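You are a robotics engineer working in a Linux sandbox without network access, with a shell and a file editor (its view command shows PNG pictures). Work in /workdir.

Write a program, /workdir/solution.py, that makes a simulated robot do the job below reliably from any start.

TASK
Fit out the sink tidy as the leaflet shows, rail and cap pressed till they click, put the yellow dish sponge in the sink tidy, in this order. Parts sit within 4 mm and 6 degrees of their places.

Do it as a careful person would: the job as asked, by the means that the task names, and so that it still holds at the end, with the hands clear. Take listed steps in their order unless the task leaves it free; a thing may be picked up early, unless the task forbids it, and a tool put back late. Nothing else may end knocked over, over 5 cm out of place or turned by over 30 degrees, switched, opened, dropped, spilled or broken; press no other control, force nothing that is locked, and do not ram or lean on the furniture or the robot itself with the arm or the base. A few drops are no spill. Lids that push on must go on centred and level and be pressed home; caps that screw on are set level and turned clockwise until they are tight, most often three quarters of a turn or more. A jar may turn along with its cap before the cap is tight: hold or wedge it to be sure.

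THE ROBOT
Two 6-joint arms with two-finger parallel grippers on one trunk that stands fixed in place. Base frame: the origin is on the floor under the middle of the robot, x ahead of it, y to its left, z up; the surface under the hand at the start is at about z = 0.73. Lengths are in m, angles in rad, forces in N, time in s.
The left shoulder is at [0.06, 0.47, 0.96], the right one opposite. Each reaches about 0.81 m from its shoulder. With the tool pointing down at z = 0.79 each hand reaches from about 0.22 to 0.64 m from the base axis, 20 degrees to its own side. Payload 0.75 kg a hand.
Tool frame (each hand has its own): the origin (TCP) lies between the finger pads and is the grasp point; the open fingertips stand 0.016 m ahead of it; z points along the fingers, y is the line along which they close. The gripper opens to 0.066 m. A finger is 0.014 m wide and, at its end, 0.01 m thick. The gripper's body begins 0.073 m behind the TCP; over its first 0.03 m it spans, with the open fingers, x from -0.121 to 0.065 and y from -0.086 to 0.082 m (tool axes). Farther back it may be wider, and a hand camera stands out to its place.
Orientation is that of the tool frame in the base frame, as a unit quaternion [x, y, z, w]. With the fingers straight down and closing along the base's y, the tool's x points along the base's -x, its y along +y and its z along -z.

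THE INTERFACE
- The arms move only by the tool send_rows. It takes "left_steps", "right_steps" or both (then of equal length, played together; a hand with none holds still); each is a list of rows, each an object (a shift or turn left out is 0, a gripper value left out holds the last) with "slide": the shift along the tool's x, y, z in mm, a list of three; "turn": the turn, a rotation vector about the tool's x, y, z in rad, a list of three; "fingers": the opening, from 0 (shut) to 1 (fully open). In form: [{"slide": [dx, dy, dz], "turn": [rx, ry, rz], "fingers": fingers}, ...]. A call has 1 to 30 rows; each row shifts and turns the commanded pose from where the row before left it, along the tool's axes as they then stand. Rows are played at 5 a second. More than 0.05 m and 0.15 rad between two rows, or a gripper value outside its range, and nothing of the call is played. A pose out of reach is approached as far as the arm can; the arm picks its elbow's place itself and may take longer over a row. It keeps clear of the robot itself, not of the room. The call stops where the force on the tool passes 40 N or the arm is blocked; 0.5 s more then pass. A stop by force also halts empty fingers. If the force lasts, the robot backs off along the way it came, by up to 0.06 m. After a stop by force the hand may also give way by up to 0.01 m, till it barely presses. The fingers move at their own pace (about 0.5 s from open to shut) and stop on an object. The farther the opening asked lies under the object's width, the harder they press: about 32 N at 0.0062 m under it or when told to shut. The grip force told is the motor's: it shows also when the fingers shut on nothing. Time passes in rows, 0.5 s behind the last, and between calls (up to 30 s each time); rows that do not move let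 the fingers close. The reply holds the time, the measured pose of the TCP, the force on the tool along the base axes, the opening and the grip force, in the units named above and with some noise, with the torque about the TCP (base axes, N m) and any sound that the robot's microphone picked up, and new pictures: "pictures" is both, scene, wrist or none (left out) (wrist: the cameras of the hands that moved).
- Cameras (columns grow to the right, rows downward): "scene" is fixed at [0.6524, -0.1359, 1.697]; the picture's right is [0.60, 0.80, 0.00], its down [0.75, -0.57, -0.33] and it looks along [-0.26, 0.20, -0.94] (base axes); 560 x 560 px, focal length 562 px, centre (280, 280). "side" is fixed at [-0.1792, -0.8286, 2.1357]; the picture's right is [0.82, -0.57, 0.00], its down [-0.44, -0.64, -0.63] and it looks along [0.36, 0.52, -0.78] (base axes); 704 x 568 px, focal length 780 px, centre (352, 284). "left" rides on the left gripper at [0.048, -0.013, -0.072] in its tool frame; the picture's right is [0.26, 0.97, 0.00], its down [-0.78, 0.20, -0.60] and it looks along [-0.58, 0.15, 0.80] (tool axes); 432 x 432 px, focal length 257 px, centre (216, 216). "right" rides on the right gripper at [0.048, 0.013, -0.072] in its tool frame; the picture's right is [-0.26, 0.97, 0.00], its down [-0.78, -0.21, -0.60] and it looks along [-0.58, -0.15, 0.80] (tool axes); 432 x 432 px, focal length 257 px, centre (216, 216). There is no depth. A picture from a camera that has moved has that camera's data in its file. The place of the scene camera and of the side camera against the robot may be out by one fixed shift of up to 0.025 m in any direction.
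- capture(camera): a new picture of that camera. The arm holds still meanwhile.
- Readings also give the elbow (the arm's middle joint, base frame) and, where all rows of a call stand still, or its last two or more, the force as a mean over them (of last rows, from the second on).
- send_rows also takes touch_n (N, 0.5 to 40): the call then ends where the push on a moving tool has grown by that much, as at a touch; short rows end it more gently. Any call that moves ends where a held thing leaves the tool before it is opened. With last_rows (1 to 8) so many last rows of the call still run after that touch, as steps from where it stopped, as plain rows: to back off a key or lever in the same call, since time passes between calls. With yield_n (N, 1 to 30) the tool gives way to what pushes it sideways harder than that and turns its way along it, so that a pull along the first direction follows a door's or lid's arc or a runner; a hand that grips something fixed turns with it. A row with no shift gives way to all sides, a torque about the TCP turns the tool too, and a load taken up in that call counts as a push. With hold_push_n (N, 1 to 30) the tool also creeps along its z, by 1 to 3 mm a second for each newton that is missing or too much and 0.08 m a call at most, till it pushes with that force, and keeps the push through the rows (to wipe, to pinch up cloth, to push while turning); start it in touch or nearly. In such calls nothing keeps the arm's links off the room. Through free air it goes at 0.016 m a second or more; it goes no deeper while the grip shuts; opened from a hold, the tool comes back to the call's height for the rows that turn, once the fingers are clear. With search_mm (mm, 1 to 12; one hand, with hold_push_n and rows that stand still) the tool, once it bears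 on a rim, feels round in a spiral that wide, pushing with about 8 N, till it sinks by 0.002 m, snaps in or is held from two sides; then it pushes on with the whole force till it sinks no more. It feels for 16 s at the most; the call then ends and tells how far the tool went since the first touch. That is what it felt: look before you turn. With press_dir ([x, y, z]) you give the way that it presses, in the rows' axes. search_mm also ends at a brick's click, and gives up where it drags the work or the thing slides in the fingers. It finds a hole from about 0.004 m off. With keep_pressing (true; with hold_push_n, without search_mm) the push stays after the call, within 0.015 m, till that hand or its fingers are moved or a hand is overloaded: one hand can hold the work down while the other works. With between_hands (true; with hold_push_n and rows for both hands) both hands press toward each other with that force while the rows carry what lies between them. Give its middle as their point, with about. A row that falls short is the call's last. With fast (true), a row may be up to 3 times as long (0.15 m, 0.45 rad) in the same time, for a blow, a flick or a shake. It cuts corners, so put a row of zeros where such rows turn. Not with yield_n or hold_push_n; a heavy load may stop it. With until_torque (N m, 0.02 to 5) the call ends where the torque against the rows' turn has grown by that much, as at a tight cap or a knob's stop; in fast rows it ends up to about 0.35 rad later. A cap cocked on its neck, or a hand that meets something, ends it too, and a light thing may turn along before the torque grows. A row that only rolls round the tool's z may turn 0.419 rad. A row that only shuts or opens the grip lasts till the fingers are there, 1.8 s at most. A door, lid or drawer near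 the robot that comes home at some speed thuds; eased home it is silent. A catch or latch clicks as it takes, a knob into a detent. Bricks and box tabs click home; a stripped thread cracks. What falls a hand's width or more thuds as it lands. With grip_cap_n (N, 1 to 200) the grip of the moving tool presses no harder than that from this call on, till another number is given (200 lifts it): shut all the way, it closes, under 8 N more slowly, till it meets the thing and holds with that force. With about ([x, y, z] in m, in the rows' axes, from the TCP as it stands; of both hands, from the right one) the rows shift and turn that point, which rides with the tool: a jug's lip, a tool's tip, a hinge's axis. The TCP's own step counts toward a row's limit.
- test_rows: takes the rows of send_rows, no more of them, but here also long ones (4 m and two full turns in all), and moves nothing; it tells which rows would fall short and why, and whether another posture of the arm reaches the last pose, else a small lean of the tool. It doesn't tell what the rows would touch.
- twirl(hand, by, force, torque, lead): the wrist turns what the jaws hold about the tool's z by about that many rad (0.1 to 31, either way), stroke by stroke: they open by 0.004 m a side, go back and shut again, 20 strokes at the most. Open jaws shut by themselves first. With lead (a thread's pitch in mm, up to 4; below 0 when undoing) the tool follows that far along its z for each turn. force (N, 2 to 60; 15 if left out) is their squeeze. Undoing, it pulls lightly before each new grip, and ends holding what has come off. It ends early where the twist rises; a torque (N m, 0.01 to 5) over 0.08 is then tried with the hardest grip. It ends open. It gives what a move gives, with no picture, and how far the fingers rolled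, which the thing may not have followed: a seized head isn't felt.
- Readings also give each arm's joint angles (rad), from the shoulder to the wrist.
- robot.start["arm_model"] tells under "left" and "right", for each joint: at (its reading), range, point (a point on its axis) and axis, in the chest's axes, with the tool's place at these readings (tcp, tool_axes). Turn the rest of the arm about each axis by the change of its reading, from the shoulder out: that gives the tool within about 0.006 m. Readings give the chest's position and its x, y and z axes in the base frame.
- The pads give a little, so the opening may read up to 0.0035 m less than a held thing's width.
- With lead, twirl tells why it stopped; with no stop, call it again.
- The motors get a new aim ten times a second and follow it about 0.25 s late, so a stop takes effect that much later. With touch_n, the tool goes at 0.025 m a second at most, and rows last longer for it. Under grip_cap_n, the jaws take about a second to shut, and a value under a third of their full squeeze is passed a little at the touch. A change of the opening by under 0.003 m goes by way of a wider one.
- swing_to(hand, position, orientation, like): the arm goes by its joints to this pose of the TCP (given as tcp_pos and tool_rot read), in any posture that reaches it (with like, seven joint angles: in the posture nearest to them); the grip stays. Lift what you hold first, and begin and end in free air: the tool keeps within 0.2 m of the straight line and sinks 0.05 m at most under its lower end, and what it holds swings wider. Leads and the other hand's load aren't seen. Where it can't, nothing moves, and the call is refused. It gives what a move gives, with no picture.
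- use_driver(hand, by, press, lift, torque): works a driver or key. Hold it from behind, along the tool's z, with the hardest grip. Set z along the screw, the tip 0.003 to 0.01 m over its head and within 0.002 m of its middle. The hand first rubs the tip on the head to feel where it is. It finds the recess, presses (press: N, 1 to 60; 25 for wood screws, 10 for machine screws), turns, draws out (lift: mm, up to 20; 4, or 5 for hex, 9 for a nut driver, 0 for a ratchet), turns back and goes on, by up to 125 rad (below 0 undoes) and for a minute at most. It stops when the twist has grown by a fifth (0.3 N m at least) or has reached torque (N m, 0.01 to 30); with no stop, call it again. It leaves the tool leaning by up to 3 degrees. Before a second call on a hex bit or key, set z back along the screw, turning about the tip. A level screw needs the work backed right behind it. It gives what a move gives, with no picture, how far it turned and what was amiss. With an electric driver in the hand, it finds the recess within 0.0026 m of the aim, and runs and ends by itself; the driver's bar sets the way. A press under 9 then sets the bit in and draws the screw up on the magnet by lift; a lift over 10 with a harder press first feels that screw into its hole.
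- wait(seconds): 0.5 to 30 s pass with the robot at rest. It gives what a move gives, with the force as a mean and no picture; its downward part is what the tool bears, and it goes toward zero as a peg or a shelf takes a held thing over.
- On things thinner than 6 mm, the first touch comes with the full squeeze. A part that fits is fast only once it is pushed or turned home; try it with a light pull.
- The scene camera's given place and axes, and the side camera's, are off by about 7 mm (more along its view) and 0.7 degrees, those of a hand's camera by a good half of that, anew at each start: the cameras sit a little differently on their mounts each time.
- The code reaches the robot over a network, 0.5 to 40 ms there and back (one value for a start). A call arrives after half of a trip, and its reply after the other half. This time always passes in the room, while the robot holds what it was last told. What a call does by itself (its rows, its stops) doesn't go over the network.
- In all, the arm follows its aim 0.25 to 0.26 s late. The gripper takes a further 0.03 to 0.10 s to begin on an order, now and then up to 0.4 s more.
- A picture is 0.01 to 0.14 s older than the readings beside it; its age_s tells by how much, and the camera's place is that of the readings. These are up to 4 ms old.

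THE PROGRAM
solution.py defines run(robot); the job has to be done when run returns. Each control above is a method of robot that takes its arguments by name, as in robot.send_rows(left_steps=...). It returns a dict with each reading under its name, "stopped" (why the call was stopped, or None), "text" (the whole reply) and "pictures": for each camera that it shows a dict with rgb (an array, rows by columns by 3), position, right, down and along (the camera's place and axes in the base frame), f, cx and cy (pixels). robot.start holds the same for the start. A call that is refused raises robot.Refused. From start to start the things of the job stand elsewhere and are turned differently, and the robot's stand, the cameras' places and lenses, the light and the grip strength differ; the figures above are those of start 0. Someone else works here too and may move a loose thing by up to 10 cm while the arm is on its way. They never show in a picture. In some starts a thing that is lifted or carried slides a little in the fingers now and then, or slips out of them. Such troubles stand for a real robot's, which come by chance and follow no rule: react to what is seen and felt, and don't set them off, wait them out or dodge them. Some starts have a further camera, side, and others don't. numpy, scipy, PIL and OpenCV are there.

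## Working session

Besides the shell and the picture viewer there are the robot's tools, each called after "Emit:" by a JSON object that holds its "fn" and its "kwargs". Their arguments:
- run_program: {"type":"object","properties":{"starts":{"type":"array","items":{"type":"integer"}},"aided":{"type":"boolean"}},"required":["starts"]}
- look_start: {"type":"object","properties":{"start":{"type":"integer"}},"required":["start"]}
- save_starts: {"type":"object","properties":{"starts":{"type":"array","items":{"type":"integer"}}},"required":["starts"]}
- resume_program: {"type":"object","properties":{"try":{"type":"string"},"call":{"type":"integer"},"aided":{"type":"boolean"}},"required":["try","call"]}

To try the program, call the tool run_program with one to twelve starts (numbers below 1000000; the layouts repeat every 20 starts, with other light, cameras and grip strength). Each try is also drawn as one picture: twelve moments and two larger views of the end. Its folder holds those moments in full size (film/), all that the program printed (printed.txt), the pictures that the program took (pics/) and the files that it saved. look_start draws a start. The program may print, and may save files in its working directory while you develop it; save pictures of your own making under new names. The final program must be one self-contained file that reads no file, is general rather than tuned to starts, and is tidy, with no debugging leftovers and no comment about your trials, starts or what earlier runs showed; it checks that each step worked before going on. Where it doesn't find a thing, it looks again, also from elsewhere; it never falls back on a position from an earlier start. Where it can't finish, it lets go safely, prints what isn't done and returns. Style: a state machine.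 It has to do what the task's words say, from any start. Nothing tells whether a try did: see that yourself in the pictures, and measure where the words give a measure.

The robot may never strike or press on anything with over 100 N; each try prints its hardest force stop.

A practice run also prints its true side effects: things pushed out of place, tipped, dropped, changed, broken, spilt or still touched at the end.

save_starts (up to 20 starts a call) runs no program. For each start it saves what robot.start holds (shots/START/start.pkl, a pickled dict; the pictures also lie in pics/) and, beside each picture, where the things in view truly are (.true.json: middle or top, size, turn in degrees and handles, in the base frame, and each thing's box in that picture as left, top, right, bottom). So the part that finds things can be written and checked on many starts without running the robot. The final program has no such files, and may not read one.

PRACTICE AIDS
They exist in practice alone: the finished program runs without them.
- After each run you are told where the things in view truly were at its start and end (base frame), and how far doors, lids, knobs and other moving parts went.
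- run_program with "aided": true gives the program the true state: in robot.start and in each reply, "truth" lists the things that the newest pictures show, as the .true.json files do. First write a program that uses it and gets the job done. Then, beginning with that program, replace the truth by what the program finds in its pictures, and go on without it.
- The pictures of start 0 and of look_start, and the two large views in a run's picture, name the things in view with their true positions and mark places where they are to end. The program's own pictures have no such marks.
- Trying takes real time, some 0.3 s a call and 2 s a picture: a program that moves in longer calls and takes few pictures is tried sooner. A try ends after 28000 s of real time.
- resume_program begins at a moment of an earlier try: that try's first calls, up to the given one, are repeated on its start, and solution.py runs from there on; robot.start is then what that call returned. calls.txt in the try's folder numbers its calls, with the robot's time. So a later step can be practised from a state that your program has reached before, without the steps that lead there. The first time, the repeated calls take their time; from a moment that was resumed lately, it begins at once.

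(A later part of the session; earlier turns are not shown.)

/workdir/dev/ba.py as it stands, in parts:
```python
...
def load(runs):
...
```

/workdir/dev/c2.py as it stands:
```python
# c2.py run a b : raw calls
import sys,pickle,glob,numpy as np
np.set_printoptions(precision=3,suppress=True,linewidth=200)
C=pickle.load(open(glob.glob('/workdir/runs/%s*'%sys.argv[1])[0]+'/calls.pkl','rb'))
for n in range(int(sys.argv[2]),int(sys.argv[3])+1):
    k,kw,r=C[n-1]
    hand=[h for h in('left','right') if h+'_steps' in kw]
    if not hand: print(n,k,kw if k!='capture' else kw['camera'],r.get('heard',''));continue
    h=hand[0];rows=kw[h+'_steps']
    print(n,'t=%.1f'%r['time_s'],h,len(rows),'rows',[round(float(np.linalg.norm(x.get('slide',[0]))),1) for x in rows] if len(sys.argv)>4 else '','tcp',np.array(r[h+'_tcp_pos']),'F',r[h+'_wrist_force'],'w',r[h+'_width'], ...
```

Emit:
{"fn": "run_program", "kwargs": {"starts": [7,8,9,10,11,12,13,14,15,16,17,18], "aided": true}}

```text
start 7: the program ran to its end; ended at 507 s after 292 calls; force stops 0; side effects: none; picture: runs/019_start7/film.png
truly, at the start (base frame, m): sink tidy middle [0.326, 0.044, 0.748], turned -88.0 degrees; drain grid middle [0.494, 0.039, 0.76], turned -85.0 degrees; soap bottle middle [0.321, -0.273, 0.783], turned -24.0 degrees; pot brush middle [0.407, -0.176, 0.769], turned -119.0 degrees; cloth rail middle [0.523, -0.227, 0.799], turned -88.0 degrees; soap cap middle [0.405, -0.251, 0.743], turned -20.0 degrees; dish sponge middle [0.382, 0.306, 0.75]; sink tidy top [0.317, 0.074, 0.741], turned -88.0 degrees; rail block middle [0.523, -0.227, 0.75], turned -88.0 degrees; steel bowl middle [0.388, 0.348, 0.767], turned -99.0 degrees; dish sponge middle [0.395, 0.389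, 0.75]; leaflet middle [0.71, 0.175, 0.863], turned -90.0 degrees
truly, at the end (base frame, m): sink tidy middle [0.326, 0.044, 0.748], turned -88.0 degrees; drain grid middle [0.317, 0.075, 0.765], turned -87.0 degrees; soap bottle middle [0.354, -0.052, 0.788], turned -126.0 degrees; pot brush middle [0.29, -0.05, 0.774], turned -152.0 degrees; cloth rail middle [0.39, 0.078, 0.799], turned -88.0 degrees; soap cap middle [0.354, -0.052, 0.846], turned 72.0 degrees; dish sponge middle [0.318, 0.076, 0.757]; sink tidy top [0.317, 0.075, 0.741], turned -88.0 degrees; dish sponge middle [0.395, 0.389, 0.75]; steel bowl middle [0.388, 0.348, 0.767], turned -99.0 degrees
The tidy is fitted out and the sponge is in it.

start 8: the program ran to its end; ended at 470 s after 274 calls; force stops 0; side effects: none; picture: runs/019_start8/film.png
truly, at the start (base frame, m): sink tidy middle [0.381, -0.093, 0.748], turned -80.0 degrees; drain grid middle [0.562, -0.057, 0.76], turned -85.0 degrees; soap bottle middle [0.353, -0.367, 0.783], turned 55.0 degrees; pot brush middle [0.316, -0.287, 0.769], turned 97.0 degrees; cloth rail middle [0.571, -0.292, 0.799], turned -54.0 degrees; soap cap middle [0.386, -0.446, 0.743], turned 162.0 degrees; dish sponge middle [0.471, 0.167, 0.75]; sink tidy top [0.368, -0.064, 0.741], turned -80.0 degrees; steel bowl middle [0.462, 0.208, 0.767], turned -79.0 degrees; dish sponge middle [0.454, 0.249, 0.75]; rail block middle [0.571, -0.292, 0.75], turned -54.0 degrees; leaflet middle [0.766, -0.051, 0.863], turned -91.0 degrees
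truly, at the end (base frame, m): sink tidy middle [0.381, -0.093, 0.748], turned -80.0 degrees; drain grid middle [0.367, -0.063, 0.765], turned -79.0 degrees; soap bottle middle [0.421, -0.182, 0.788], turned 49.0 degrees; pot brush middle [0.359, -0.193, 0.774], turned 69.0 degrees; cloth rail middle [0.44, -0.051, 0.799], turned 100.0 degrees; soap cap middle [0.421, -0.182, 0.846], turned -98.0 degrees; dish sponge middle [0.366, -0.062, 0.757]; sink tidy top [0.368, -0.064, 0.741], turned -80.0 degrees; dish sponge middle [0.454, 0.249, 0.75]; steel bowl middle [0.462, 0.208, 0.767], turned -79.0 degrees; rail block middle [0.571, -0.292, 0.75], turned -54.0 degrees
The tidy is fitted out and the sponge is in it.

start 9: the program ran to its end; ended at 450 s after 273 calls; force stops 0; side effects: none; picture: runs/019_start9/film.png
truly, at the start (base frame, m): sink tidy middle [0.371, -0.144, 0.748], turned -90.0 degrees; drain grid middle [0.538, -0.061, 0.76], turned -90.0 degrees; soap bottle middle [0.281, -0.367, 0.783], turned 80.0 degrees; pot brush middle [0.465, -0.365, 0.769], turned 14.0 degrees; cloth rail middle [0.571, -0.279, 0.799], turned -93.0 degrees; soap cap middle [0.356, -0.348, 0.743], turned 103.0 degrees; dish sponge middle [0.408, 0.147, 0.75]; sink tidy top [0.362, -0.113, 0.741], turned -90.0 degrees; steel bowl middle [0.403, 0.189, 0.767], turned -83.0 degrees; dish sponge middle [0.399, 0.23, 0.75]; rail block middle [0.571, -0.279, 0.75], turned -93.0 degrees; leaflet middle [0.728, -0.044, 0.863], turned -89.0 degrees
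truly, at the end (base frame, m): sink tidy middle [0.371, -0.144, 0.748], turned -90.0 degrees; drain grid middle [0.363, -0.114, 0.765], turned -89.0 degrees; soap bottle middle [0.393, -0.238, 0.788], turned -22.0 degrees; pot brush middle [0.33, -0.238, 0.774], turned -25.0 degrees; cloth rail middle [0.436, -0.112, 0.799], turned 91.0 degrees; soap cap middle [0.393, -0.238, 0.846], turned 114.0 degrees; dish sponge middle [0.361, -0.098, 0.757]; sink tidy top [0.363, -0.113, 0.741], turned -90.0 degrees; dish sponge middle [0.399, 0.23, 0.75]; steel bowl middle [0.403, 0.189, 0.767], turned -83.0 degrees
The tidy is fitted out and the sponge is in it.

start 10: the program ran to its end; ended at 253 s after 150 calls; force stops 0; side effects: none; picture: runs/019_start10/film.png
truly, at the start (base frame, m): sink tidy middle [0.448, -0.055, 0.748], turned -91.0 degrees; drain grid middle [0.614, 0.027, 0.76], turned -97.0 degrees; soap bottle middle [0.433, -0.291, 0.783], turned 15.0 degrees; pot brush middle [0.537, -0.307, 0.769], turned -164.0 degrees; cloth rail middle [0.638, -0.26, 0.799], turned -77.0 degrees; soap cap middle [0.623, -0.11, 0.743], turned -147.0 degrees; dish sponge middle [0.544, 0.244, 0.75]; sink tidy top [0.44, -0.024, 0.741], turned -91.0 degrees; rail block middle [0.638, -0.26, 0.75], turned -77.0 degrees
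truly, at the end (base frame, m): sink tidy middle [0.448, -0.055, 0.748], turned -91.0 degrees; drain grid middle [0.442, -0.024, 0.765], turned -91.0 degrees; soap bottle middle [0.47, -0.15, 0.788], turned -50.0 degrees; pot brush middle [0.537, -0.307, 0.769], turned -164.0 degrees; cloth rail middle [0.514, -0.025, 0.799], turned -91.0 degrees; soap cap middle [0.623, -0.11, 0.743], turned -147.0 degrees; dish sponge middle [0.544, 0.244, 0.75]; sink tidy top [0.441, -0.023, 0.741], turned -91.0 degrees; dish sponge middle [0.547, 0.328, 0.75]; steel bowl middle [0.546, 0.286, 0.767], turned -92.0 degrees
Not done: cap, brush, sponge

start 11: the program ran to its end; ended at 723 s after 411 calls; force stops 0; side effects: none; picture: runs/019_start11/film.png
truly, at the start (base frame, m): sink tidy middle [0.34, -0.084, 0.748], turned 76.0 degrees; drain grid middle [0.53, -0.03, 0.76], turned 90.0 degrees; soap bottle middle [0.395, -0.289, 0.783], turned -134.0 degrees; pot brush middle [0.273, -0.308, 0.769], turned -162.0 degrees; cloth rail middle [0.56, -0.25, 0.799], turned -86.0 degrees; soap cap middle [0.484, -0.357, 0.743], turned -122.0 degrees; dish sponge middle [0.422, 0.204, 0.75]; sink tidy top [0.34, -0.116, 0.741], turned 76.0 degrees; steel bowl middle [0.415, 0.245, 0.767], turned -80.0 degrees; dish sponge middle [0.408, 0.287, 0.75]; rail block middle [0.56, -0.25, 0.75], turned -86.0 degrees; leaflet middle [0.722, 0.012, 0.863], turned -89.0 degrees
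truly, at the end (base frame, m): sink tidy middle [0.34, -0.084, 0.748], turned 76.0 degrees; drain grid middle [0.34, -0.117, 0.765], turned 75.0 degrees; soap bottle middle [0.342, 0.013, 0.788], turned 27.0 degrees; pot brush middle [0.404, -0.002, 0.774], turned -52.0 degrees; cloth rail middle [0.269, -0.098, 0.799], turned -105.0 degrees; soap cap middle [0.342, 0.013, 0.846], turned 35.0 degrees; dish sponge middle [0.342, -0.1, 0.757]; sink tidy top [0.34, -0.116, 0.741], turned 76.0 degrees; dish sponge middle [0.408, 0.287, 0.75]; steel bowl middle [0.415, 0.245, 0.767], turned -80.0 degrees
The tidy is fitted out and the sponge is in it.

start 12: the program ran to its end; ended at 507 s after 313 calls; force stops 1, the hardest at 43 N; side effects: none; picture: runs/019_start12/film.png
truly, at the start (base frame, m): sink tidy middle [0.414, -0.085, 0.748], turned -93.0 degrees; drain grid middle [0.577, -0.051, 0.76], turned -87.0 degrees; soap bottle middle [0.345, -0.29, 0.783], turned 103.0 degrees; pot brush middle [0.427, -0.441, 0.769], turned -56.0 degrees; cloth rail middle [0.58, -0.361, 0.799], turned -85.0 degrees; soap cap middle [0.386, -0.365, 0.743], turned -49.0 degrees; dish sponge middle [0.445, 0.192, 0.75]; sink tidy top [0.407, -0.053, 0.741], turned -93.0 degrees; steel bowl middle [0.438, 0.234, 0.767], turned -81.0 degrees; rail block middle [0.58, -0.361, 0.75], turned -85.0 degrees; dish sponge middle [0.432, 0.275, 0.75]; leaflet middle [0.761, -0.058, 0.863], turned -89.0 degrees
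truly, at the end (base frame, m): sink tidy middle [0.414, -0.085, 0.748], turned -93.0 degrees; drain grid middle [0.407, -0.054, 0.765], turned -93.0 degrees; soap bottle middle [0.432, -0.18, 0.788], turned -168.0 degrees; pot brush middle [0.437, -0.348, 0.752], turned -49.0 degrees; cloth rail middle [0.481, -0.057, 0.799], turned -93.0 degrees; soap cap middle [0.432, -0.18, 0.846], turned -169.0 degrees; dish sponge middle [0.445, 0.192, 0.75]; sink tidy top [0.407, -0.053, 0.741], turned -93.0 degrees; dish sponge middle [0.432, 0.275, 0.75]; steel bowl middle [0.438, 0.234, 0.767], turned -81.0 degrees; rail block middle [0.579, -0.361, 0.75], turned -85.0 degrees
Not done: brush, sponge

start 13: the program ran to its end; ended at 494 s after 280 calls; force stops 0; side effects: none; picture: runs/019_start13/film.png
truly, at the start (base frame, m): sink tidy middle [0.308, -0.002, 0.748], turned -89.0 degrees; drain grid middle [0.474, 0.061, 0.76], turned -90.0 degrees; soap bottle middle [0.268, -0.224, 0.783], turned -82.0 degrees; pot brush middle [0.354, -0.227, 0.769], turned 133.0 degrees; cloth rail middle [0.476, -0.255, 0.799], turned -91.0 degrees; soap cap middle [0.228, -0.325, 0.743], turned -137.0 degrees; dish sponge middle [0.335, 0.262, 0.75]; sink tidy top [0.299, 0.029, 0.741], turned -89.0 degrees; rail block middle [0.476, -0.255, 0.75], turned -91.0 degrees; steel bowl middle [0.338, 0.304, 0.767], turned -95.0 degrees; dish sponge middle [0.342, 0.346, 0.75]; leaflet middle [0.646, 0.033, 0.863], turned -90.0 degrees
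truly, at the end (base frame, m): sink tidy middle [0.308, -0.002, 0.748], turned -89.0 degrees; drain grid middle [0.301, 0.031, 0.765], turned -89.0 degrees; soap bottle middle [0.332, -0.096, 0.788], turned -172.0 degrees; pot brush middle [0.269, -0.097, 0.774], turned 72.0 degrees; cloth rail middle [0.373, 0.03, 0.799], turned -89.0 degrees; soap cap middle [0.332, -0.096, 0.846], turned 150.0 degrees; dish sponge middle [0.303, 0.032, 0.757]; sink tidy top [0.299, 0.029, 0.741], turned -89.0 degrees; dish sponge middle [0.342, 0.346, 0.75]; steel bowl middle [0.338, 0.304, 0.767], turned -95.0 degrees; rail block middle [0.476, -0.255, 0.75], turned -91.0 degrees
The tidy is fitted out and the sponge is in it.

start 14: the program ran to its end; ended at 629 s after 354 calls; force stops 0; side effects: none; picture: runs/019_start14/film.png
truly, at the start (base frame, m): sink tidy middle [0.409, -0.003, 0.748], turned 86.0 degrees; drain grid middle [0.568, 0.055, 0.76], turned -90.0 degrees; soap bottle middle [0.436, -0.3, 0.783], turned 162.0 degrees; pot brush middle [0.331, -0.201, 0.769], turned 92.0 degrees; cloth rail middle [0.579, -0.164, 0.799], turned -80.0 degrees; soap cap middle [0.405, -0.194, 0.743], turned 112.0 degrees; dish sponge middle [0.478, 0.321, 0.75]; sink tidy top [0.415, -0.035, 0.741], turned 86.0 degrees; rail block middle [0.579, -0.164, 0.75], turned -80.0 degrees
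truly, at the end (base frame, m): sink tidy middle [0.409, -0.003, 0.748], turned 86.0 degrees; drain grid middle [0.414, -0.036, 0.765], turned -94.0 degrees; soap bottle middle [0.393, 0.092, 0.788], turned -39.0 degrees; pot brush middle [0.455, 0.087, 0.774], turned -123.0 degrees; cloth rail middle [0.342, -0.029, 0.799], turned -94.0 degrees; soap cap middle [0.393, 0.092, 0.846], turned 15.0 degrees; dish sponge middle [0.414, -0.019, 0.757]; sink tidy top [0.415, -0.035, 0.741], turned 86.0 degrees; dish sponge middle [0.464, 0.404, 0.75]; steel bowl middle [0.471, 0.362, 0.767], turned -80.0 degrees
The tidy is fitted out and the sponge is in it.

start 15: the program ran to its end; ended at 457 s after 275 calls; force stops 0; side effects: none; picture: runs/019_start15/film.png
truly, at the start (base frame, m): sink tidy middle [0.342, -0.043, 0.748], turned -95.0 degrees; drain grid middle [0.519, -0.031, 0.76], turned -91.0 degrees; soap bottle middle [0.305, -0.281, 0.783], turned 164.0 degrees; pot brush middle [0.392, -0.287, 0.769], turned -144.0 degrees; cloth rail middle [0.543, -0.308, 0.799], turned -93.0 degrees; soap cap middle [0.354, -0.368, 0.743], turned 136.0 degrees; dish sponge middle [0.395, 0.24, 0.75]; sink tidy top [0.336, -0.011, 0.741], turned -95.0 degrees; steel bowl middle [0.385, 0.28, 0.767], turned -76.0 degrees; rail block middle [0.543, -0.308, 0.75], turned -93.0 degrees; dish sponge middle [0.375, 0.321, 0.75]; leaflet middle [0.713, 0.016, 0.863], turned -85.0 degrees
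truly, at the end (base frame, m): sink tidy middle [0.342, -0.043, 0.748], turned -95.0 degrees; drain grid middle [0.338, -0.013, 0.765], turned -96.0 degrees; soap bottle middle [0.357, -0.138, 0.788], turned -155.0 degrees; pot brush middle [0.295, -0.132, 0.774], turned -41.0 degrees; cloth rail middle [0.41, -0.018, 0.799], turned -95.0 degrees; soap cap middle [0.357, -0.138, 0.846], turned -169.0 degrees; dish sponge middle [0.338, 0.002, 0.757]; sink tidy top [0.337, -0.011, 0.741], turned -95.0 degrees; dish sponge middle [0.375, 0.321, 0.75]; steel bowl middle [0.385, 0.28, 0.767], turned -76.0 degrees; rail block middle [0.543, -0.308, 0.75], turned -93.0 degrees
The tidy is fitted out and the sponge is in it.

start 16: the program ran to its end; ended at 489 s after 289 calls; force stops 0; side effects: none; picture: runs/019_start16/film.png
truly, at the start (base frame, m): sink tidy middle [0.374, -0.093, 0.748], turned -83.0 degrees; drain grid middle [0.571, -0.065, 0.76], turned -93.0 degrees; soap bottle middle [0.433, -0.279, 0.783], turned 11.0 degrees; pot brush middle [0.46, -0.44, 0.769], turned -166.0 degrees; cloth rail middle [0.577, -0.285, 0.799], turned -111.0 degrees; soap cap middle [0.441, -0.37, 0.743], turned -178.0 degrees; dish sponge middle [0.444, 0.184, 0.75]; sink tidy top [0.362, -0.063, 0.741], turned -83.0 degrees; steel bowl middle [0.449, 0.226, 0.767], turned -98.0 degrees; dish sponge middle [0.455, 0.268, 0.75]; rail block middle [0.577, -0.285, 0.75], turned -111.0 degrees; leaflet middle [0.776, -0.015, 0.863], turned -89.0 degrees
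truly, at the end (base frame, m): sink tidy middle [0.374, -0.092, 0.748], turned -83.0 degrees; drain grid middle [0.361, -0.063, 0.765], turned -83.0 degrees; soap bottle middle [0.409, -0.184, 0.788], turned -43.0 degrees; pot brush middle [0.346, -0.192, 0.774], turned -161.0 degrees; cloth rail middle [0.435, -0.054, 0.799], turned -83.0 degrees; soap cap middle [0.409, -0.184, 0.846], turned 175.0 degrees; dish sponge middle [0.364, -0.059, 0.757]; sink tidy top [0.362, -0.062, 0.741], turned -83.0 degrees; dish sponge middle [0.455, 0.268, 0.75]; steel bowl middle [0.449, 0.226, 0.767], turned -98.0 degrees
The tidy is fitted out and the sponge is in it.

start 17: the program ran to its end; ended at 373 s after 230 calls; force stops 0; side effects: st rail is still touched; picture: runs/019_start17/film.png
truly, at the start (base frame, m): sink tidy middle [0.339, 0.004, 0.748], turned -101.0 degrees; drain grid middle [0.52, 0.064, 0.76], turned -88.0 degrees; soap bottle middle [0.352, -0.235, 0.783], turned -166.0 degrees; pot brush middle [0.673, -0.169, 0.769], turned -127.0 degrees; cloth rail middle [0.536, -0.176, 0.799], turned -79.0 degrees; soap cap middle [0.409, -0.304, 0.743], turned -16.0 degrees; dish sponge middle [0.384, 0.336, 0.75]; sink tidy top [0.337, 0.036, 0.741], turned -101.0 degrees; steel bowl middle [0.386, 0.378, 0.767], turned -92.0 degrees; dish sponge middle [0.387, 0.42, 0.75]; leaflet middle [0.701, 0.101, 0.863], turned -91.0 degrees; rail block middle [0.536, -0.176, 0.75], turned -79.0 degrees
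truly, at the end (base frame, m): sink tidy middle [0.339, 0.004, 0.748], turned -101.0 degrees; drain grid middle [0.332, 0.032, 0.765], turned -101.0 degrees; soap bottle middle [0.352, -0.235, 0.783], turned -166.0 degrees; pot brush middle [0.673, -0.169, 0.769], turned -127.0 degrees; cloth rail middle [0.35, 0.006, 0.848], turned -100.0 degrees; soap cap middle [0.409, -0.304, 0.743], turned -16.0 degrees; dish sponge middle [0.384, 0.336, 0.75]; sink tidy top [0.337, 0.036, 0.741], turned -101.0 degrees; rail block middle [0.536, -0.176, 0.75], turned -79.0 degrees; dish sponge middle [0.387, 0.42, 0.75]; steel bowl middle [0.386, 0.378, 0.767], turned -92.0 degrees; leaflet middle [0.701, 0.101, 0.863], turned -91.0 degrees
Not done: grid, rail, bottle, cap, brush, sponge

start 18: the program ran to its end; ended at 511 s after 305 calls; force stops 0; side effects: none; picture: runs/019_start18/film.png
truly, at the start (base frame, m): sink tidy middle [0.294, 0.054, 0.748], turned -96.0 degrees; drain grid middle [0.485, 0.145, 0.76], turned -102.0 degrees; soap bottle middle [0.333, -0.196, 0.783], turned -83.0 degrees; pot brush middle [0.313, -0.275, 0.769], turned 167.0 degrees; cloth rail middle [0.454, -0.093, 0.799], turned -84.0 degrees; soap cap middle [0.219, -0.162, 0.743], turned 135.0 degrees; dish sponge middle [0.335, 0.382, 0.75]; sink tidy top [0.289, 0.086, 0.741], turned -96.0 degrees; rail block middle [0.454, -0.093, 0.75], turned -84.0 degrees; steel bowl middle [0.336, 0.424, 0.767], turned -92.0 degrees; dish sponge middle [0.338, 0.466, 0.75]; leaflet middle [0.676, 0.228, 0.863], turned -89.0 degrees
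truly, at the end (base frame, m): sink tidy middle [0.294, 0.054, 0.748], turned -96.0 degrees; drain grid middle [0.289, 0.085, 0.765], turned -96.0 degrees; soap bottle middle [0.306, -0.042, 0.788], turned 47.0 degrees; pot brush middle [0.244, -0.034, 0.774], turned 172.0 degrees; cloth rail middle [0.363, 0.078, 0.799], turned -96.0 degrees; soap cap middle [0.306, -0.042, 0.846], turned 64.0 degrees; dish sponge middle [0.287, 0.1, 0.757]; sink tidy top [0.289, 0.086, 0.741], turned -96.0 degrees; steel bowl middle [0.336, 0.424, 0.767], turned -92.0 degrees; dish sponge middle [0.338, 0.466, 0.75]
The tidy is fitted out and the sponge is in it.
```

```bash
cd /workdir; python3 dev/sum.py 019
```

```text
7 | gri/l MOVED@19 grid 0.7 | rai/r 1.7 | bot/r 1.7 | cap/r 0.4 | bru/r 2.1 | spo/l 19.2 END 507s 771s
8 | gri/r 1.7 | rai/r 1.7 | bot/r 1.8 | cap/r F8 0.3 | bru/r 1.1 | spo/l 18.0 END 470s 710s
9 | gri/r 1.2 | rai/r 1.5 | bot/r 2.3 | cap/r 0.8 | bru/r 1.5 | spo/l 29.0 END 450s 667s
10 | gri/l 1.2 | rai/r 1.5 | bot/r 2.6 GIVE_UP@150 END 253s 410s
11 | gri/r RETREAT@24 MOVED@29 grid | gri/l 1.5 | rai/r 1.8 | bot/r 2.3 | cap/r 0.6 | bru/r 3.4 1.5 | gri/r 0.9 det | spo/l 27.6 END 723s 937s
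12 | gri/r 0.9 | rai/r 1.6 | bot/r 1.3 | cap/r MOVED@152 brush STOP@169(t hand): the force on the tool passed it) RETREAT@171 RETREAT@192 RETREAT@210 0.3 | bru/r SLIP@283 SEEK@285 GIVE_UP@313 END 507s 641s
13 | gri/l 2.7 | rai/r 0.8 | bot/r 1.9 | cap/r 0.4 | bru/r 0.8 | spo/l 18.7 END 494s 691s
14 | gri/l 1.5 | rai/r 0.6 | bot/r 1.2 | cap/r F8 0.6 det | bru/r 1.3 | bru/l 1.7 | spo/l 28.7 END 629s 850s
15 | gri/r 2.2 | rai/r 1.3 | bot/r 1.2 | cap/r 0.3 | bru/r 1.8 | spo/l 10.7 END 458s 669s
16 | gri/r 0.9 | rai/r 0.5 | bot/r 1.7 | cap/r MOVED@161 brush F8 0.2 | bru/r 1.1 | spo/l 19.5 END 489s 716s
17 | gri/l 1.0 | rai/r WITHDRAW@95 WITHDRAW@113 WITHDRAW@128 WITHDRAW@140 WITHDRAW@159 WITHDRAW@182 WITHDRAW@206 GIVE_UP@230 END 373s 533s
18 | gri/l RETREAT@28 MOVED@33 grid 1.2 | rai/r 1.1 | bot/r 1.6 | cap/r F8 1.0 | bru/r 1.3 | spo/l 10.1 END 511s 697s
```

```bash
cd /workdir && ./lg 019_start17 70 135 "arrive|STATE (aim|insert|press)"; echo; ./lg 019_start12 146 200 "arrive"
```

```text
72   support block 66/100 rail 177/86 brush 9/100
72   look#13 right rail [-0.8 1.9 0.5] 0
72 before shut [-0.5 0.9 -0.7 -0.0 0.3 0.1]
73 width 13.90
73 STATE lift rail right
77   support tidy 172/90 block 77/100 rail 135/15 sponge 29/100 grid 319/99 bottle 37/94 brush 32/100 cap 27/96
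77   refind rail 0 130 0.19
77   refind rail 0.12 128 0.55
77   look#14 right scene rail [0.6 0.2 19.5] 0
77 STATE carry rail right
81   support tidy 111/90 block 71/100 rail 129/25 sponge 22/100 grid 360/100 bottle 37/91 brush 14/100 cap 27/100
81   refind rail 0 131 0.27
81   refind rail 0.12 124 0.86
81   look#15 right scene rail [-2.6 -1.2 1.2] 0
92   support tidy 101/94 rail 128/89 grid 296/100
92   look#16 right rail [-1.9 -1.0 0.2] 1
92 aimed [0.3 -0.4 32.1 -0.1 -0.2 -0.2] doubt 0.78
93 sink 20.50 [2.7 3.3 29.6 0.6 -0.5 -0.3]
95   support tidy 102/96 rail 131/93 grid 278/100
95   look#17 right rail [-1.7 -1.0 0.4] 1
95    seen [2.6 1.4 29.3 -0.4 -0.3 -0.3]
95 STATE withdraw rail right
99   support tidy 137/86 block 71/100 rail 123/90 sponge 22/100 grid 304/100 bottle 37/97 brush 14/92 cap 27/100
99   look#18 right scene rail [-1.3 -0.8 -0.1] 0
110   support tidy 98/94 rail 127/91 grid 268/100
110   look#19 right rail [-1.4 -0.9 0.5] 1
110 aimed [0.3 0.1 34.4 -0.0 0.1 -0.1] doubt 0.67
111 sink 20.50 [4.4 3.8 28.8 1.0 -0.4 -0.4]
113   support tidy 102/87 rail 126/90 grid 256/100
113   look#20 right rail [0.340 -0.246 -0.161] 0
113    seen [4.4 1.7 28.7 -0.2 -0.4 -0.2]
113 STATE withdraw rail right
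117   support tidy 136/85 block 71/100 rail 125/88 sponge 22/100 grid 295/100 bottle 37/94 brush 14/92 cap 27/100
117   look#21 right scene rail [-0.2 -1.9 -0.3] -0
125   support tidy 92/90 rail 130/88 grid 252/100
125   look#22 right rail [0.2 -2.0 0.2] -1
125 aimed [-0.5 -0.9 33.1 -0.3 0.1 -0.2] doubt 0.68
126 sink 20.50 [3.9 2.3 29.0 0.6 -0.3 -0.3]
128   support tidy 96/85 rail 131/87 grid 240/100
128   look#23 right rail [2.3 -1.3 -0.3] 0
128    seen [4.1 0.9 28.6 -0.2 -0.2 -0.1]
128 STATE withdraw rail right
132   support tidy 141/92 block 71/100 rail 127/88 sponge 22/100 grid 275/100 bottle 37/94 brush 14/92 cap 27/100
132   look#24 right scene rail [2.6 -2.3 -0.2] -1

147   support tidy 125/92 block 65/100 rail 66/96 sponge 35/100 grid 312/97 bottle 35/82 brush 14/100 cap 27/100
147   look#29 scene bottle [-1.6 1.0 1.3] 0
147 direct cap 0.46 right
147 STATE approach cap right
152   support tidy 124/94 block 128/100 rail 65/93 sponge 35/100 grid 312/97 bottle 34/82 brush 25/0 cap 64/100
152   refind brush 0 25 0.00
152   refind brush 0.12 25 0.00
152   moved brush [-67.5 27.0 0.1 0.2 0.1 0.3]
152   look#30 right scene bottle [-1.6 1.1 1.2] 0 cap [-2.0 1.5 0.4] 0
152 STATE line_up cap right
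163   support block 84/100 brush 17/100 cap 50/92
163   look#31 right bottle [-1.6 1.1 1.2] 0 cap [-2.0 1.5 0.4] 0
163 STATE line_up cap right
168   support block 83/100 brush 20/100 cap 49/100
168   look#32 right bottle [-1.6 1.1 1.2] 0 cap [-2.0 1.5 0.4] 0
168 STATE take cap right
169 STOPPED stopped in row 4 (right hand): the force on the tool passed its limit at 43 N (the readings are from after the stop); the commanded pose is now the measured o
169 TEXT stopped in row 4 (right hand) the force on the tool passed its limit at 43 N (the readings are from after the stop); the commanded pose is now the measured one
171   support block 84/100 brush 16/100 cap 50/92
171   look#33 right bottle [-1.6 1.1 1.2] 0 cap [-2.1 1.6 0.4] 0
171 before shut [1.8 -3.3 35.7 0.3 0.6 0.9]
171 STATE retreat cap right
173 STATE choose cap right
176   support tidy 124/91 block 65/100 rail 65/95 sponge 35/100 grid 312/97 bottle 34/79 brush 11/100 cap 27/100
176   look#34 scene bottle [-1.6 1.2 1.2] 0 cap [-2.1 1.5 0.4] 0
176 direct cap 0.47 right
176 STATE approach cap right
181   support tidy 125/92 block 65/100 rail 65/93 sponge 35/100 grid 312/97 bottle 35/82 brush 58/98 cap 60/83
181   look#35 right scene bottle [-1.6 1.2 1.2] 0 cap [-2.1 1.4 0.4] 0
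181 STATE line_up cap right
189   support brush 81/96 cap 51/72
189   look#36 right bottle [-1.6 1.2 1.2] 0 cap [-2.1 1.4 0.4] 0
189 STATE take cap right
192   support brush 73/94 cap 66/37
192   refind cap 0 66 0.38
192   refind cap 0.12 66 0.39
192   look#37 right bottle [-1.6 1.2 1.2] 0 cap [-2.1 1.4 0.4] 0
192 before shut [2.3 0.1 0.1 0.1 0.0 -0.1]
192 STATE retreat cap right
194 STATE choose cap right
197   support tidy 124/94 block 65/100 rail 65/96 sponge 35/100 grid 312/97 bottle 35/80 brush 11/100 cap 27/100
197   look#38 scene bottle [-1.7 1.2 1.2] 0 cap [-2.1 1.4 0.4] 0
197 direct cap 0.47 right
197 STATE approach cap right
```

```bash
cd /workdir && cat dev/l1.py dev/l2.py; ./py dev/l1.py 019_start17 14,16,17 640 right
```

```text
# l1.py run look[,look] [size]: whole pictures with outlines
exec(open("/workdir/dev/lib.py").read())
ims=[];lab=[]
for k in map(int,sys.argv[2].split(',')):
    B,V,d=load_look(sys.argv[1],k)
    for v in V:
        if len(sys.argv)>4 and v.name[0] not in sys.argv[4]: continue
        outlines(B,v);ims.append(draw(v,2));lab.append('%d %s'%(k,v.name))
size=int(sys.argv[3]) if len(sys.argv)>3 else 800
montage(ims,cols=max(2,1700//size),size=size,labels=lab)
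# l2.py run:look:cam:name ... zoom on things
exec(open("/workdir/dev/lib.py").read())
ims=[];lab=[]
for a in sys.argv[1:]:
    r,k,c,n=a.split(':');B,V,d=load_look(r,int(k))
    for v in V:
        if v.name[0] in c: outlines(B,v);ims.append(crop(v,B.pose(n),SHAPES[n],420,1.15));lab.append('%s %s %s'%(r[-7:],k,v.name))
montage(ims,cols=4,labels=lab)
```

View /workdir/v/m.png

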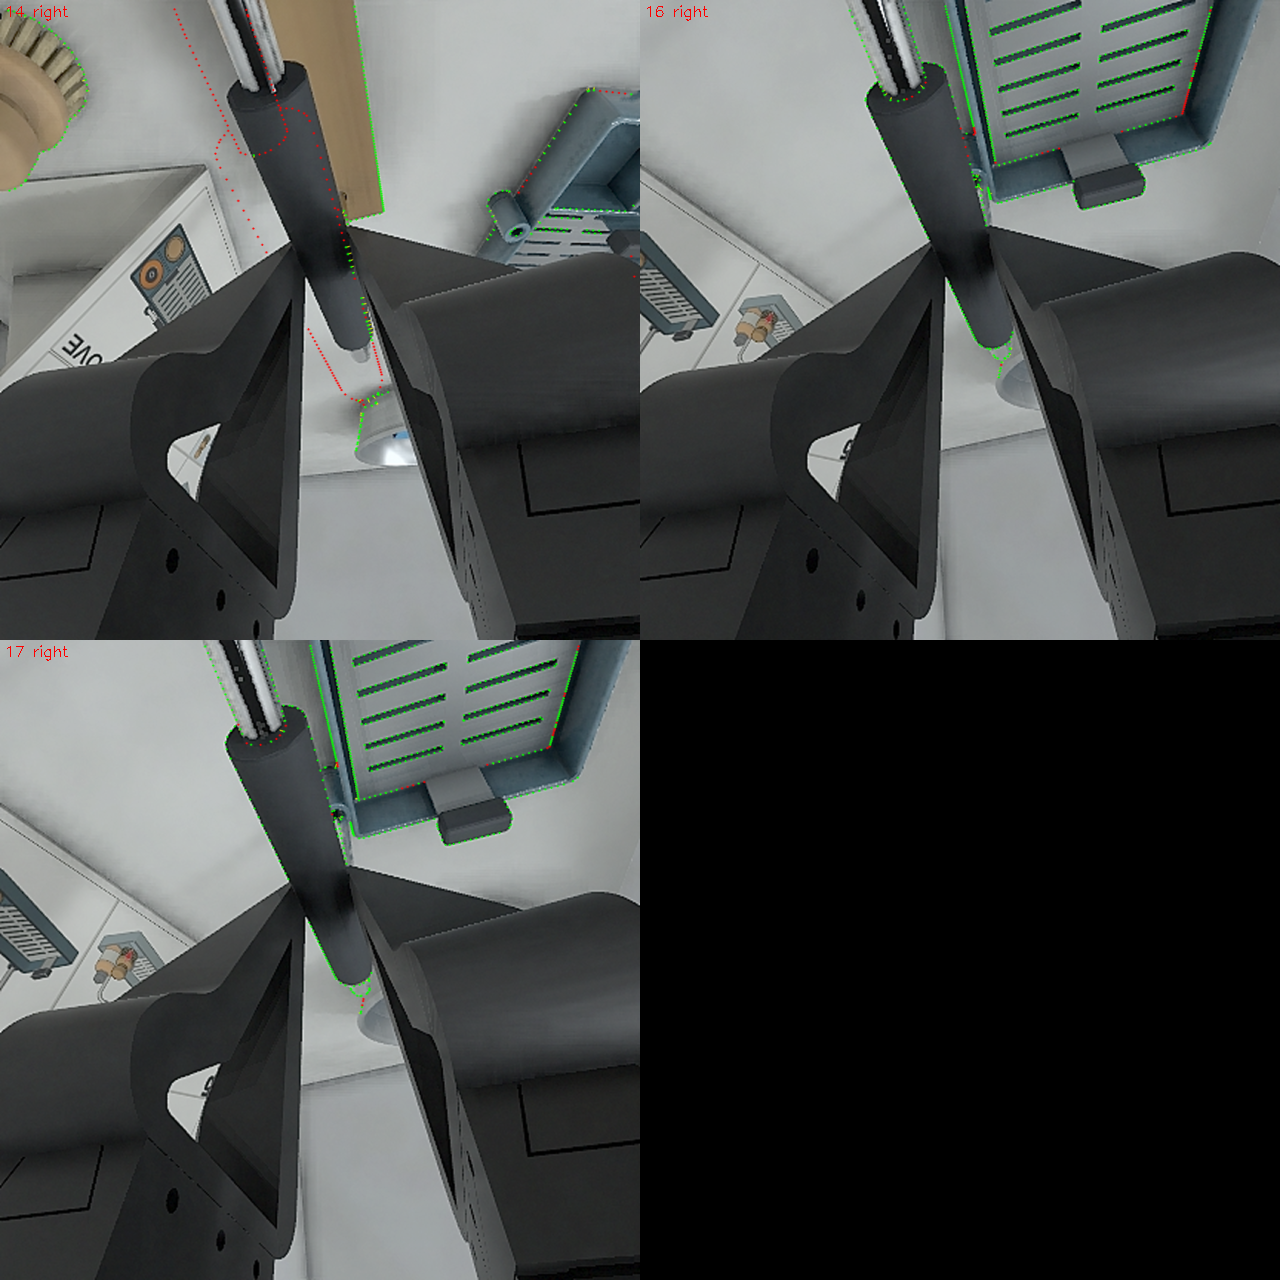

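```bash
cd /workdir && ./py dev/c2.py 019_start12 277 285 r; grep -n "def best_viewpoint" -A28 runs/015_start*/solution.py | head -50 | cut -d- -f3-; ./lg 019_start11 262 330 "arrive|STATE (aim|line_up|take|lift)" | cut -c1-150; ./py dev/l2.py 019_start12:36:r:cap 019_start12:37:r:cap 019_start12:31:r:cap
```

```text
277 wait {'seconds': 0.5} 
278 capture right 
279 t=453.3 right 13 rows [3.1, 3.0, 3.1, 3.0, 3.1, 3.1, 3.1, 3.1, 3.1, 3.1, 3.1, 3.1, 0.0] tcp [ 0.362 -0.414  0.8  ] F [0.5, -0.8, 2.7] w 0.0574 0.1  
280 wait {'seconds': 0.5} 
281 capture right 
282 t=455.8 right 1 rows [0.0] tcp [ 0.361 -0.413  0.799] F [3.8, 1.7, 8.6] w 0.0361 32.9  
283 t=459.3 right 13 rows [5.4, 5.4, 5.5, 6.4, 6.4, 6.4, 6.4, 6.4, 6.4, 6.4, 6.4, 0.0, 0.0] tcp [ 0.363 -0.414  0.854] F [-3.2, -1.2, -0.6] w 0.0002 24.5  stopped in row 13 (right hand): the held thing lef
284 t=461.4 right 8 rows [7.5, 6.8, 6.8, 6.8, 6.8, 6.8, 6.8, 0.0] tcp [ 0.363 -0.415  0.895] F [0.0, -0.6, -4.6] w 0.0002 24.6  
285 t=462.5 right 1 rows [0.0] tcp [ 0.364 -0.414  0.896] F [2.9, -0.4, -2.9] w 0.066 0.1  
1111:def best_viewpoint(belief, hand, targets, more=(), shunned=()):




180, 180, 15) * DEG, np.array([25, 38, 52, 65]) * DEG,

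np.sin(slope)]
 distance * way, yaw, np.pi / 2 - slope - lean) @ shift(-belief.mount[hand][:3, 3])










 camera[:3, 3], apply(inv(camera), targets)

"]]:
 0.012 / norm(rays, axis=1)




--------------------------------------------------------------- the steps of the leaflet

264   support tidy 145/70 block 52/100 rail 22/86 grid 235/99 bottle 108/52 brush 43/100 cap 77/90
264   refind bottle 0 107 0.50
264   refind bottle 0.12 105 0.52
264   look#49 right brush [-4.2 1.2 -0.4] 0
264 aimed [1.0 -1.1 33.0 -0.6 -0.6 -0.1] doubt 0.33
264 STATE insert brush right
265 sink 22.00 [1.7 -1.0 23.1 -0.6 -0.6 -0.2]
266 sink -1.00 [2.0 -0.7 -0.1 -0.5 -0.5 -0.0]
268   support tidy 134/71 block 34/100 grid 201/99 bottle 135/62 brush 41/92 cap 42/90
268   look#50 right brush [-4.1 1.2 -0.4] 0
268    seen [2.0 -0.9 -0.1 -0.4 -0.5 -0.1]
268 STATE release brush right
270 STATE check brush right
273   support tidy 276/82 block 114/100 rail 87/85 sponge 24/100 grid 675/98 bottle 119/69 brush 53/73 cap 74/95
273   look#51 right scene brush [-3.6 0.4 0.5] 0
273 RESULT brush True [2.9 -1.5 0.9 -0.5 -0.4 -0.5]
273 STATE choose brush right
276   support tidy 122/80 block 65/100 rail 56/85 sponge 24/100 grid 311/98 bottle 30/73 brush 11/54 cap 29/100
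276   look#52 scene brush [-3.5 0.4 0.8] 0
276 direct brush 1.32 right
276 STATE approach brush right
281   support tidy 216/75 block 65/100 rail 103/81 sponge 31/100 grid 547/99 bottle 74/64 brush 32/81 cap 41/92
281   look#53 right scene brush [-3.2 0.5 0.5] 0
286   support tidy 146/70 rail 46/84 grid 271/97 bottle 86/70 brush 42/73 cap 54/70
286   look#54 right brush [-3.0 0.4 0.4] 0
289   support tidy 183/77 rail 49/87 grid 177/96 bottle 92/68 brush 66/77 cap 39/64
289   look#55 right brush [-3.2 0.4 0.4] 0
289 before shut [-0.9 -0.7 0.4 0.6 -0.1 0.1]
290 width 36.00
294   support tidy 61/75 block 65/100 rail 55/90 sponge 24/100 grid 492/98 bottle 27/88 brush 24/87 cap 49/81
294   look#56 right scene brush [-4.0 0.9 -0.4] 0
294 STATE carry brush right
298   support tidy 208/86 block 65/100 rail 55/85 sponge 24/100 grid 597/99 bottle 75/85 brush 41/97 cap 57/100
298   look#57 right scene brush [-3.4 0.7 -0.7] 0
309   support tidy 156/91 grid 421/99 bottle 54/88 brush 42/100 cap 46/100
309   look#58 right brush [-3.9 0.7 -0.3] 0
309 aimed [0.1 0.4 35.0 -0.0 -0.1 0.1] doubt 0.33
309 STATE insert brush right
310 sink 22.00 [0.5 -0.0 22.7 -0.0 -0.1 -0.0]
311 sink -1.00 [1.2 0.0 0.3 -0.0 -0.1 -0.1]
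313   support tidy 132/93 grid 323/92 bottle 49/93 brush 43/97 cap 73/100
313   look#59 right brush [-3.7 0.5 -0.2] 0
313    seen [1.1 0.3 0.1 -0.1 -0.2 -0.2]
313 STATE release brush right
315 STATE check brush right
318   support tidy 234/81 block 65/100 rail 54/90 sponge 24/100 grid 619/99 bottle 66/90 brush 42/97 cap 55/100
318   look#60 right scene brush [-5.0 0.5 1.0] 0
318 RESULT brush True [0.7 0.2 1.3 -0.2 0.1 0.2]
318 STATE choose brush right
321   support tidy 123/79 block 65/100 rail 56/87 sponge 24/100 grid 311/98 bottle 26/84 brush 12/41 cap 29/100
321   refind brush 0 12 0.50
321   refind brush 0.12 12 0.42
321   look#61 scene brush [-4.9 0.5 0.8] 0
321 direct grid 0.57 right
321 STATE approach grid right
326   support tidy 173/83 block 132/100 rail 56/87 sponge 24/100 grid 934/99 bottle 26/88 brush 12/41 cap 29/100
326   refind brush 0 12 0.42
326   refind brush 0.12 12 0.50
326   look#62 right scene grid [-4.2 1.0 -0.0] -1
```

View /workdir/v/m.png

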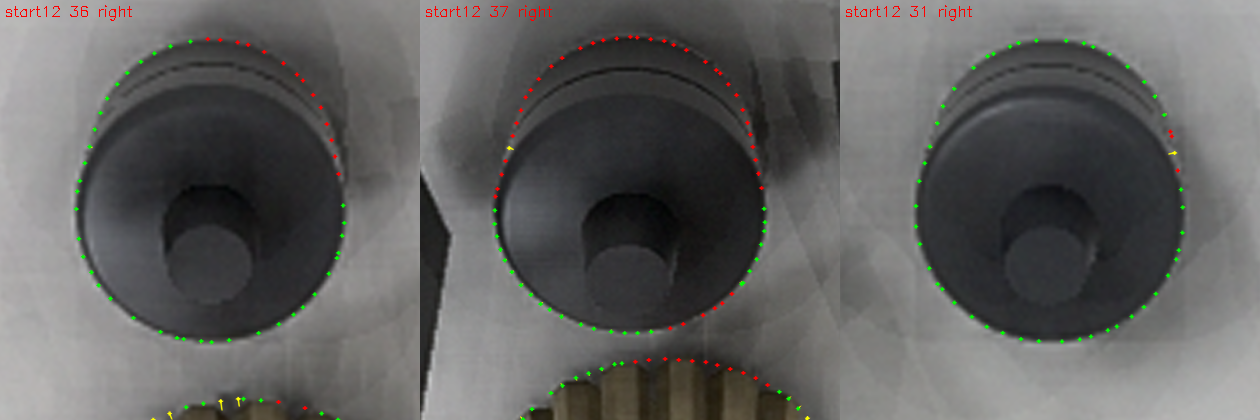

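```bash
cd /workdir && cat > dev/fin.py <<'E'
# fin.py run : final true offsets in tidy frame (aided runs)
import sys,pickle,glob,numpy as np
np.set_printoptions(precision=1,suppress=True)
S={'drain grid':(-31.1,0),'cloth rail':(-31.1,73.6),'soap bottle':(94.5,31.2),'pot brush':(94.5,-31.2)}
for r in sys.argv[1:]:
  for d in sorted(glob.glob('/workdir/runs/%s*'%r),key=lambda d:int(d.split('start')[-1])):
    T={}
    for k,kw,rep in pickle.load(open(d+'/calls.pkl','rb')):
        tr=rep.get('truth')
        if tr:
            for t in (tr['things'] if isinstance(tr,dict) and 'things' in tr else tr):
                if 'centre' in t: T[t['name']]=t
    if not T: continue
    t=T['sink tidy'];a=np.radians(t['yaw']);R=np.array([[np.cos(a),-np.sin(a)],[np.sin(a),np.cos(a)]])
    o=np.array(t['centre'][:2])-R@[0,.008]
    print(d.split('start')[-1],t['yaw'],*['%s %s'%(n.split()[1],R.T@(np.array(T[n]['centre'][:2])-o)*1e3-s) for n,s in S.items()])
print(T['sink tidy'],T['pot brush'])
E
./py dev/fin.py 018 019
```

```text
1 -86.0 grid [-0.5  0.2] rail [ 0.6 -0.3] bottle [-1.6  0.4] brush [-1.  -0.4]
2 -94.0 grid [-0.5  0.8] rail [ 0.5 -0.6] bottle [ 0.2 -1.5] brush [-2.5 -0.5]
3 -88.0 grid [1.8 0. ] rail [-0.6 -0.5] bottle [ 0.4 -0.5] brush [1.3 2.8]
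4 -92.0 grid [0.3 0.9] rail [0.8 0.4] bottle [0.7 0.1] brush [-2.  -1.6]
5 -101.0 grid [ 1.2 -0.9] rail [-42.8 -99.3] bottle [146.7   4.3] brush [135.2 199. ]
6 -87.0 grid [ 45.  177.5] rail [244.9 116.5] bottle [157.7 -26.4] brush [251.1  60.1]
7 -88.0 grid [-0.2  0.1] rail [-0.6 -0.5] bottle [2.4 1.4] brush [-1.8 -0.1]
8 -80.0 grid [-0.9 -0.6] rail [-0.  -0.2] bottle [0.1 0.7] brush [0.2 0.2]
9 -90.0 grid [1.1 0. ] rail [-0.9 -0.6] bottle [-0.5 -1.2] brush [-0.5 -1.8]
10 -91.0 grid [0.2 1.5] rail [-0.  -0.1] bottle [0.1 0.5] brush [155.9 132.6]
11 76.0 grid [-0.9  0. ] rail [ 0.3 -0.1] bottle [ 0.1 -1.7] brush [ 0.5 -3.1]
12 -93.0 grid [ 0.5 -0.6] rail [-0.4 -0.2] bottle [-0.6 -0.3] brush [166.9  75.9]
13 -89.0 grid [-2.   1.6] rail [ 0.2 -0.1] bottle [-0.1 -0.8] brush [-0.2 -1.5]
14 86.0 grid [-1.5  0.7] rail [ 0.5 -0.6] bottle [-0.8 -0.6] brush [-1.5 -0.4]
15 -95.0 grid [1.6 1.4] rail [ 0.3 -0. ] bottle [-1.2  0. ] brush [-1.7  0.1]
16 -83.0 grid [ 0.7 -1.4] rail [ 0.8 -0.4] bottle [1.1 0.3] brush [ 1.3 -0.8]
17 -101.0 grid [ 5.  -4.2] rail [ 27.  -55.2] bottle [137.6  35.2] brush [ 11.6 400.1]
18 -96.0 grid [ 0.8 -0.2] rail [0.  0.5] bottle [-0.3 -1.2] brush [-1.8 -1.3]
{'name': 'sink tidy', 'centre': [0.294, 0.054, 0.748], 'size': [0.256, 0.148, 0.036], 'yaw': -96.0, 'tilt': 0, 'foot_top_z': [0.73, 0.766]} {'name': 'pot brush', 'centre': [0.244, -0.034, 0.774], 'size': [0.051, 0.05, 0.078], 'yaw': 172.0, 'tilt': 0, 'foot_top_z': [0.735, 0.813]}
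```

```bash
cd /workdir && ./py dev/l1.py 019_start11 49,51,60 640 right; sed -n '/^def best_viewpoint/,/^# ---/p' runs/015_start*/solution.py | head -36
```

```text
def best_viewpoint(belief, hand, targets, more=(), shunned=()):
    """Joint angles at which the hand's camera sees all target points from close by, and not along a shunned way."""
    room, centre = Room(belief, hand, more=more), np.mean(targets, axis=0)
    hiding = [(SHAPES[name], belief.pose(name)) for name in belief.things] + list(belief.robot_parts(OTHER[hand]).values())
    options = []
    for yaw, slope, lean, distance in product(np.arange(-180, 180, 15) * DEG, np.array([25, 38, 52, 65]) * DEG,
                                              np.array([18, 38]) * DEG, (0.17, 0.22, 0.28, 0.36, 0.45)):
        way = rz(yaw) @ [np.cos(slope), 0, -np.sin(slope)]
        T = tool_pose(centre - distance * way, yaw, np.pi / 2 - slope - lean) @ shift(-belief.mount[hand][:3, 3])
        q = belief.joints_for(hand, T)
        cost = 0.5 * strain(q) + 5 * distance + sum(2 * abs(way @ other) ** 4 for other in shunned)
        if cost < np.inf:
            options.append((cost, q))

    def hindrance(q):
        if room.clearance(q, FULL_WIDTH) < 0.015:
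            return np.inf
        parts = belief.robot_parts(hand, q, FULL_WIDTH)
        camera = parts[hand, "gripper"][1] @ belief.mount[hand]
        rays, local = targets - camera[:3, 3], apply(inv(camera), targets)
        hidden = abs(local[:, :2]).max(1) > 0.72 * local[:, 2]
        for shape, T in hiding + [parts[hand, "finger+"], parts[hand, "finger-"]]:
            hidden |= shape.cast(apply(inv(T), camera[:3, 3]), rays @ T[:3, :3])[0] < 1 - 0.012 / norm(rays, axis=1)
        return 4 * hidden.mean()
    return cheapest(options, hindrance)


# ---------------------------------------------------------------- the steps of the leaflet
```

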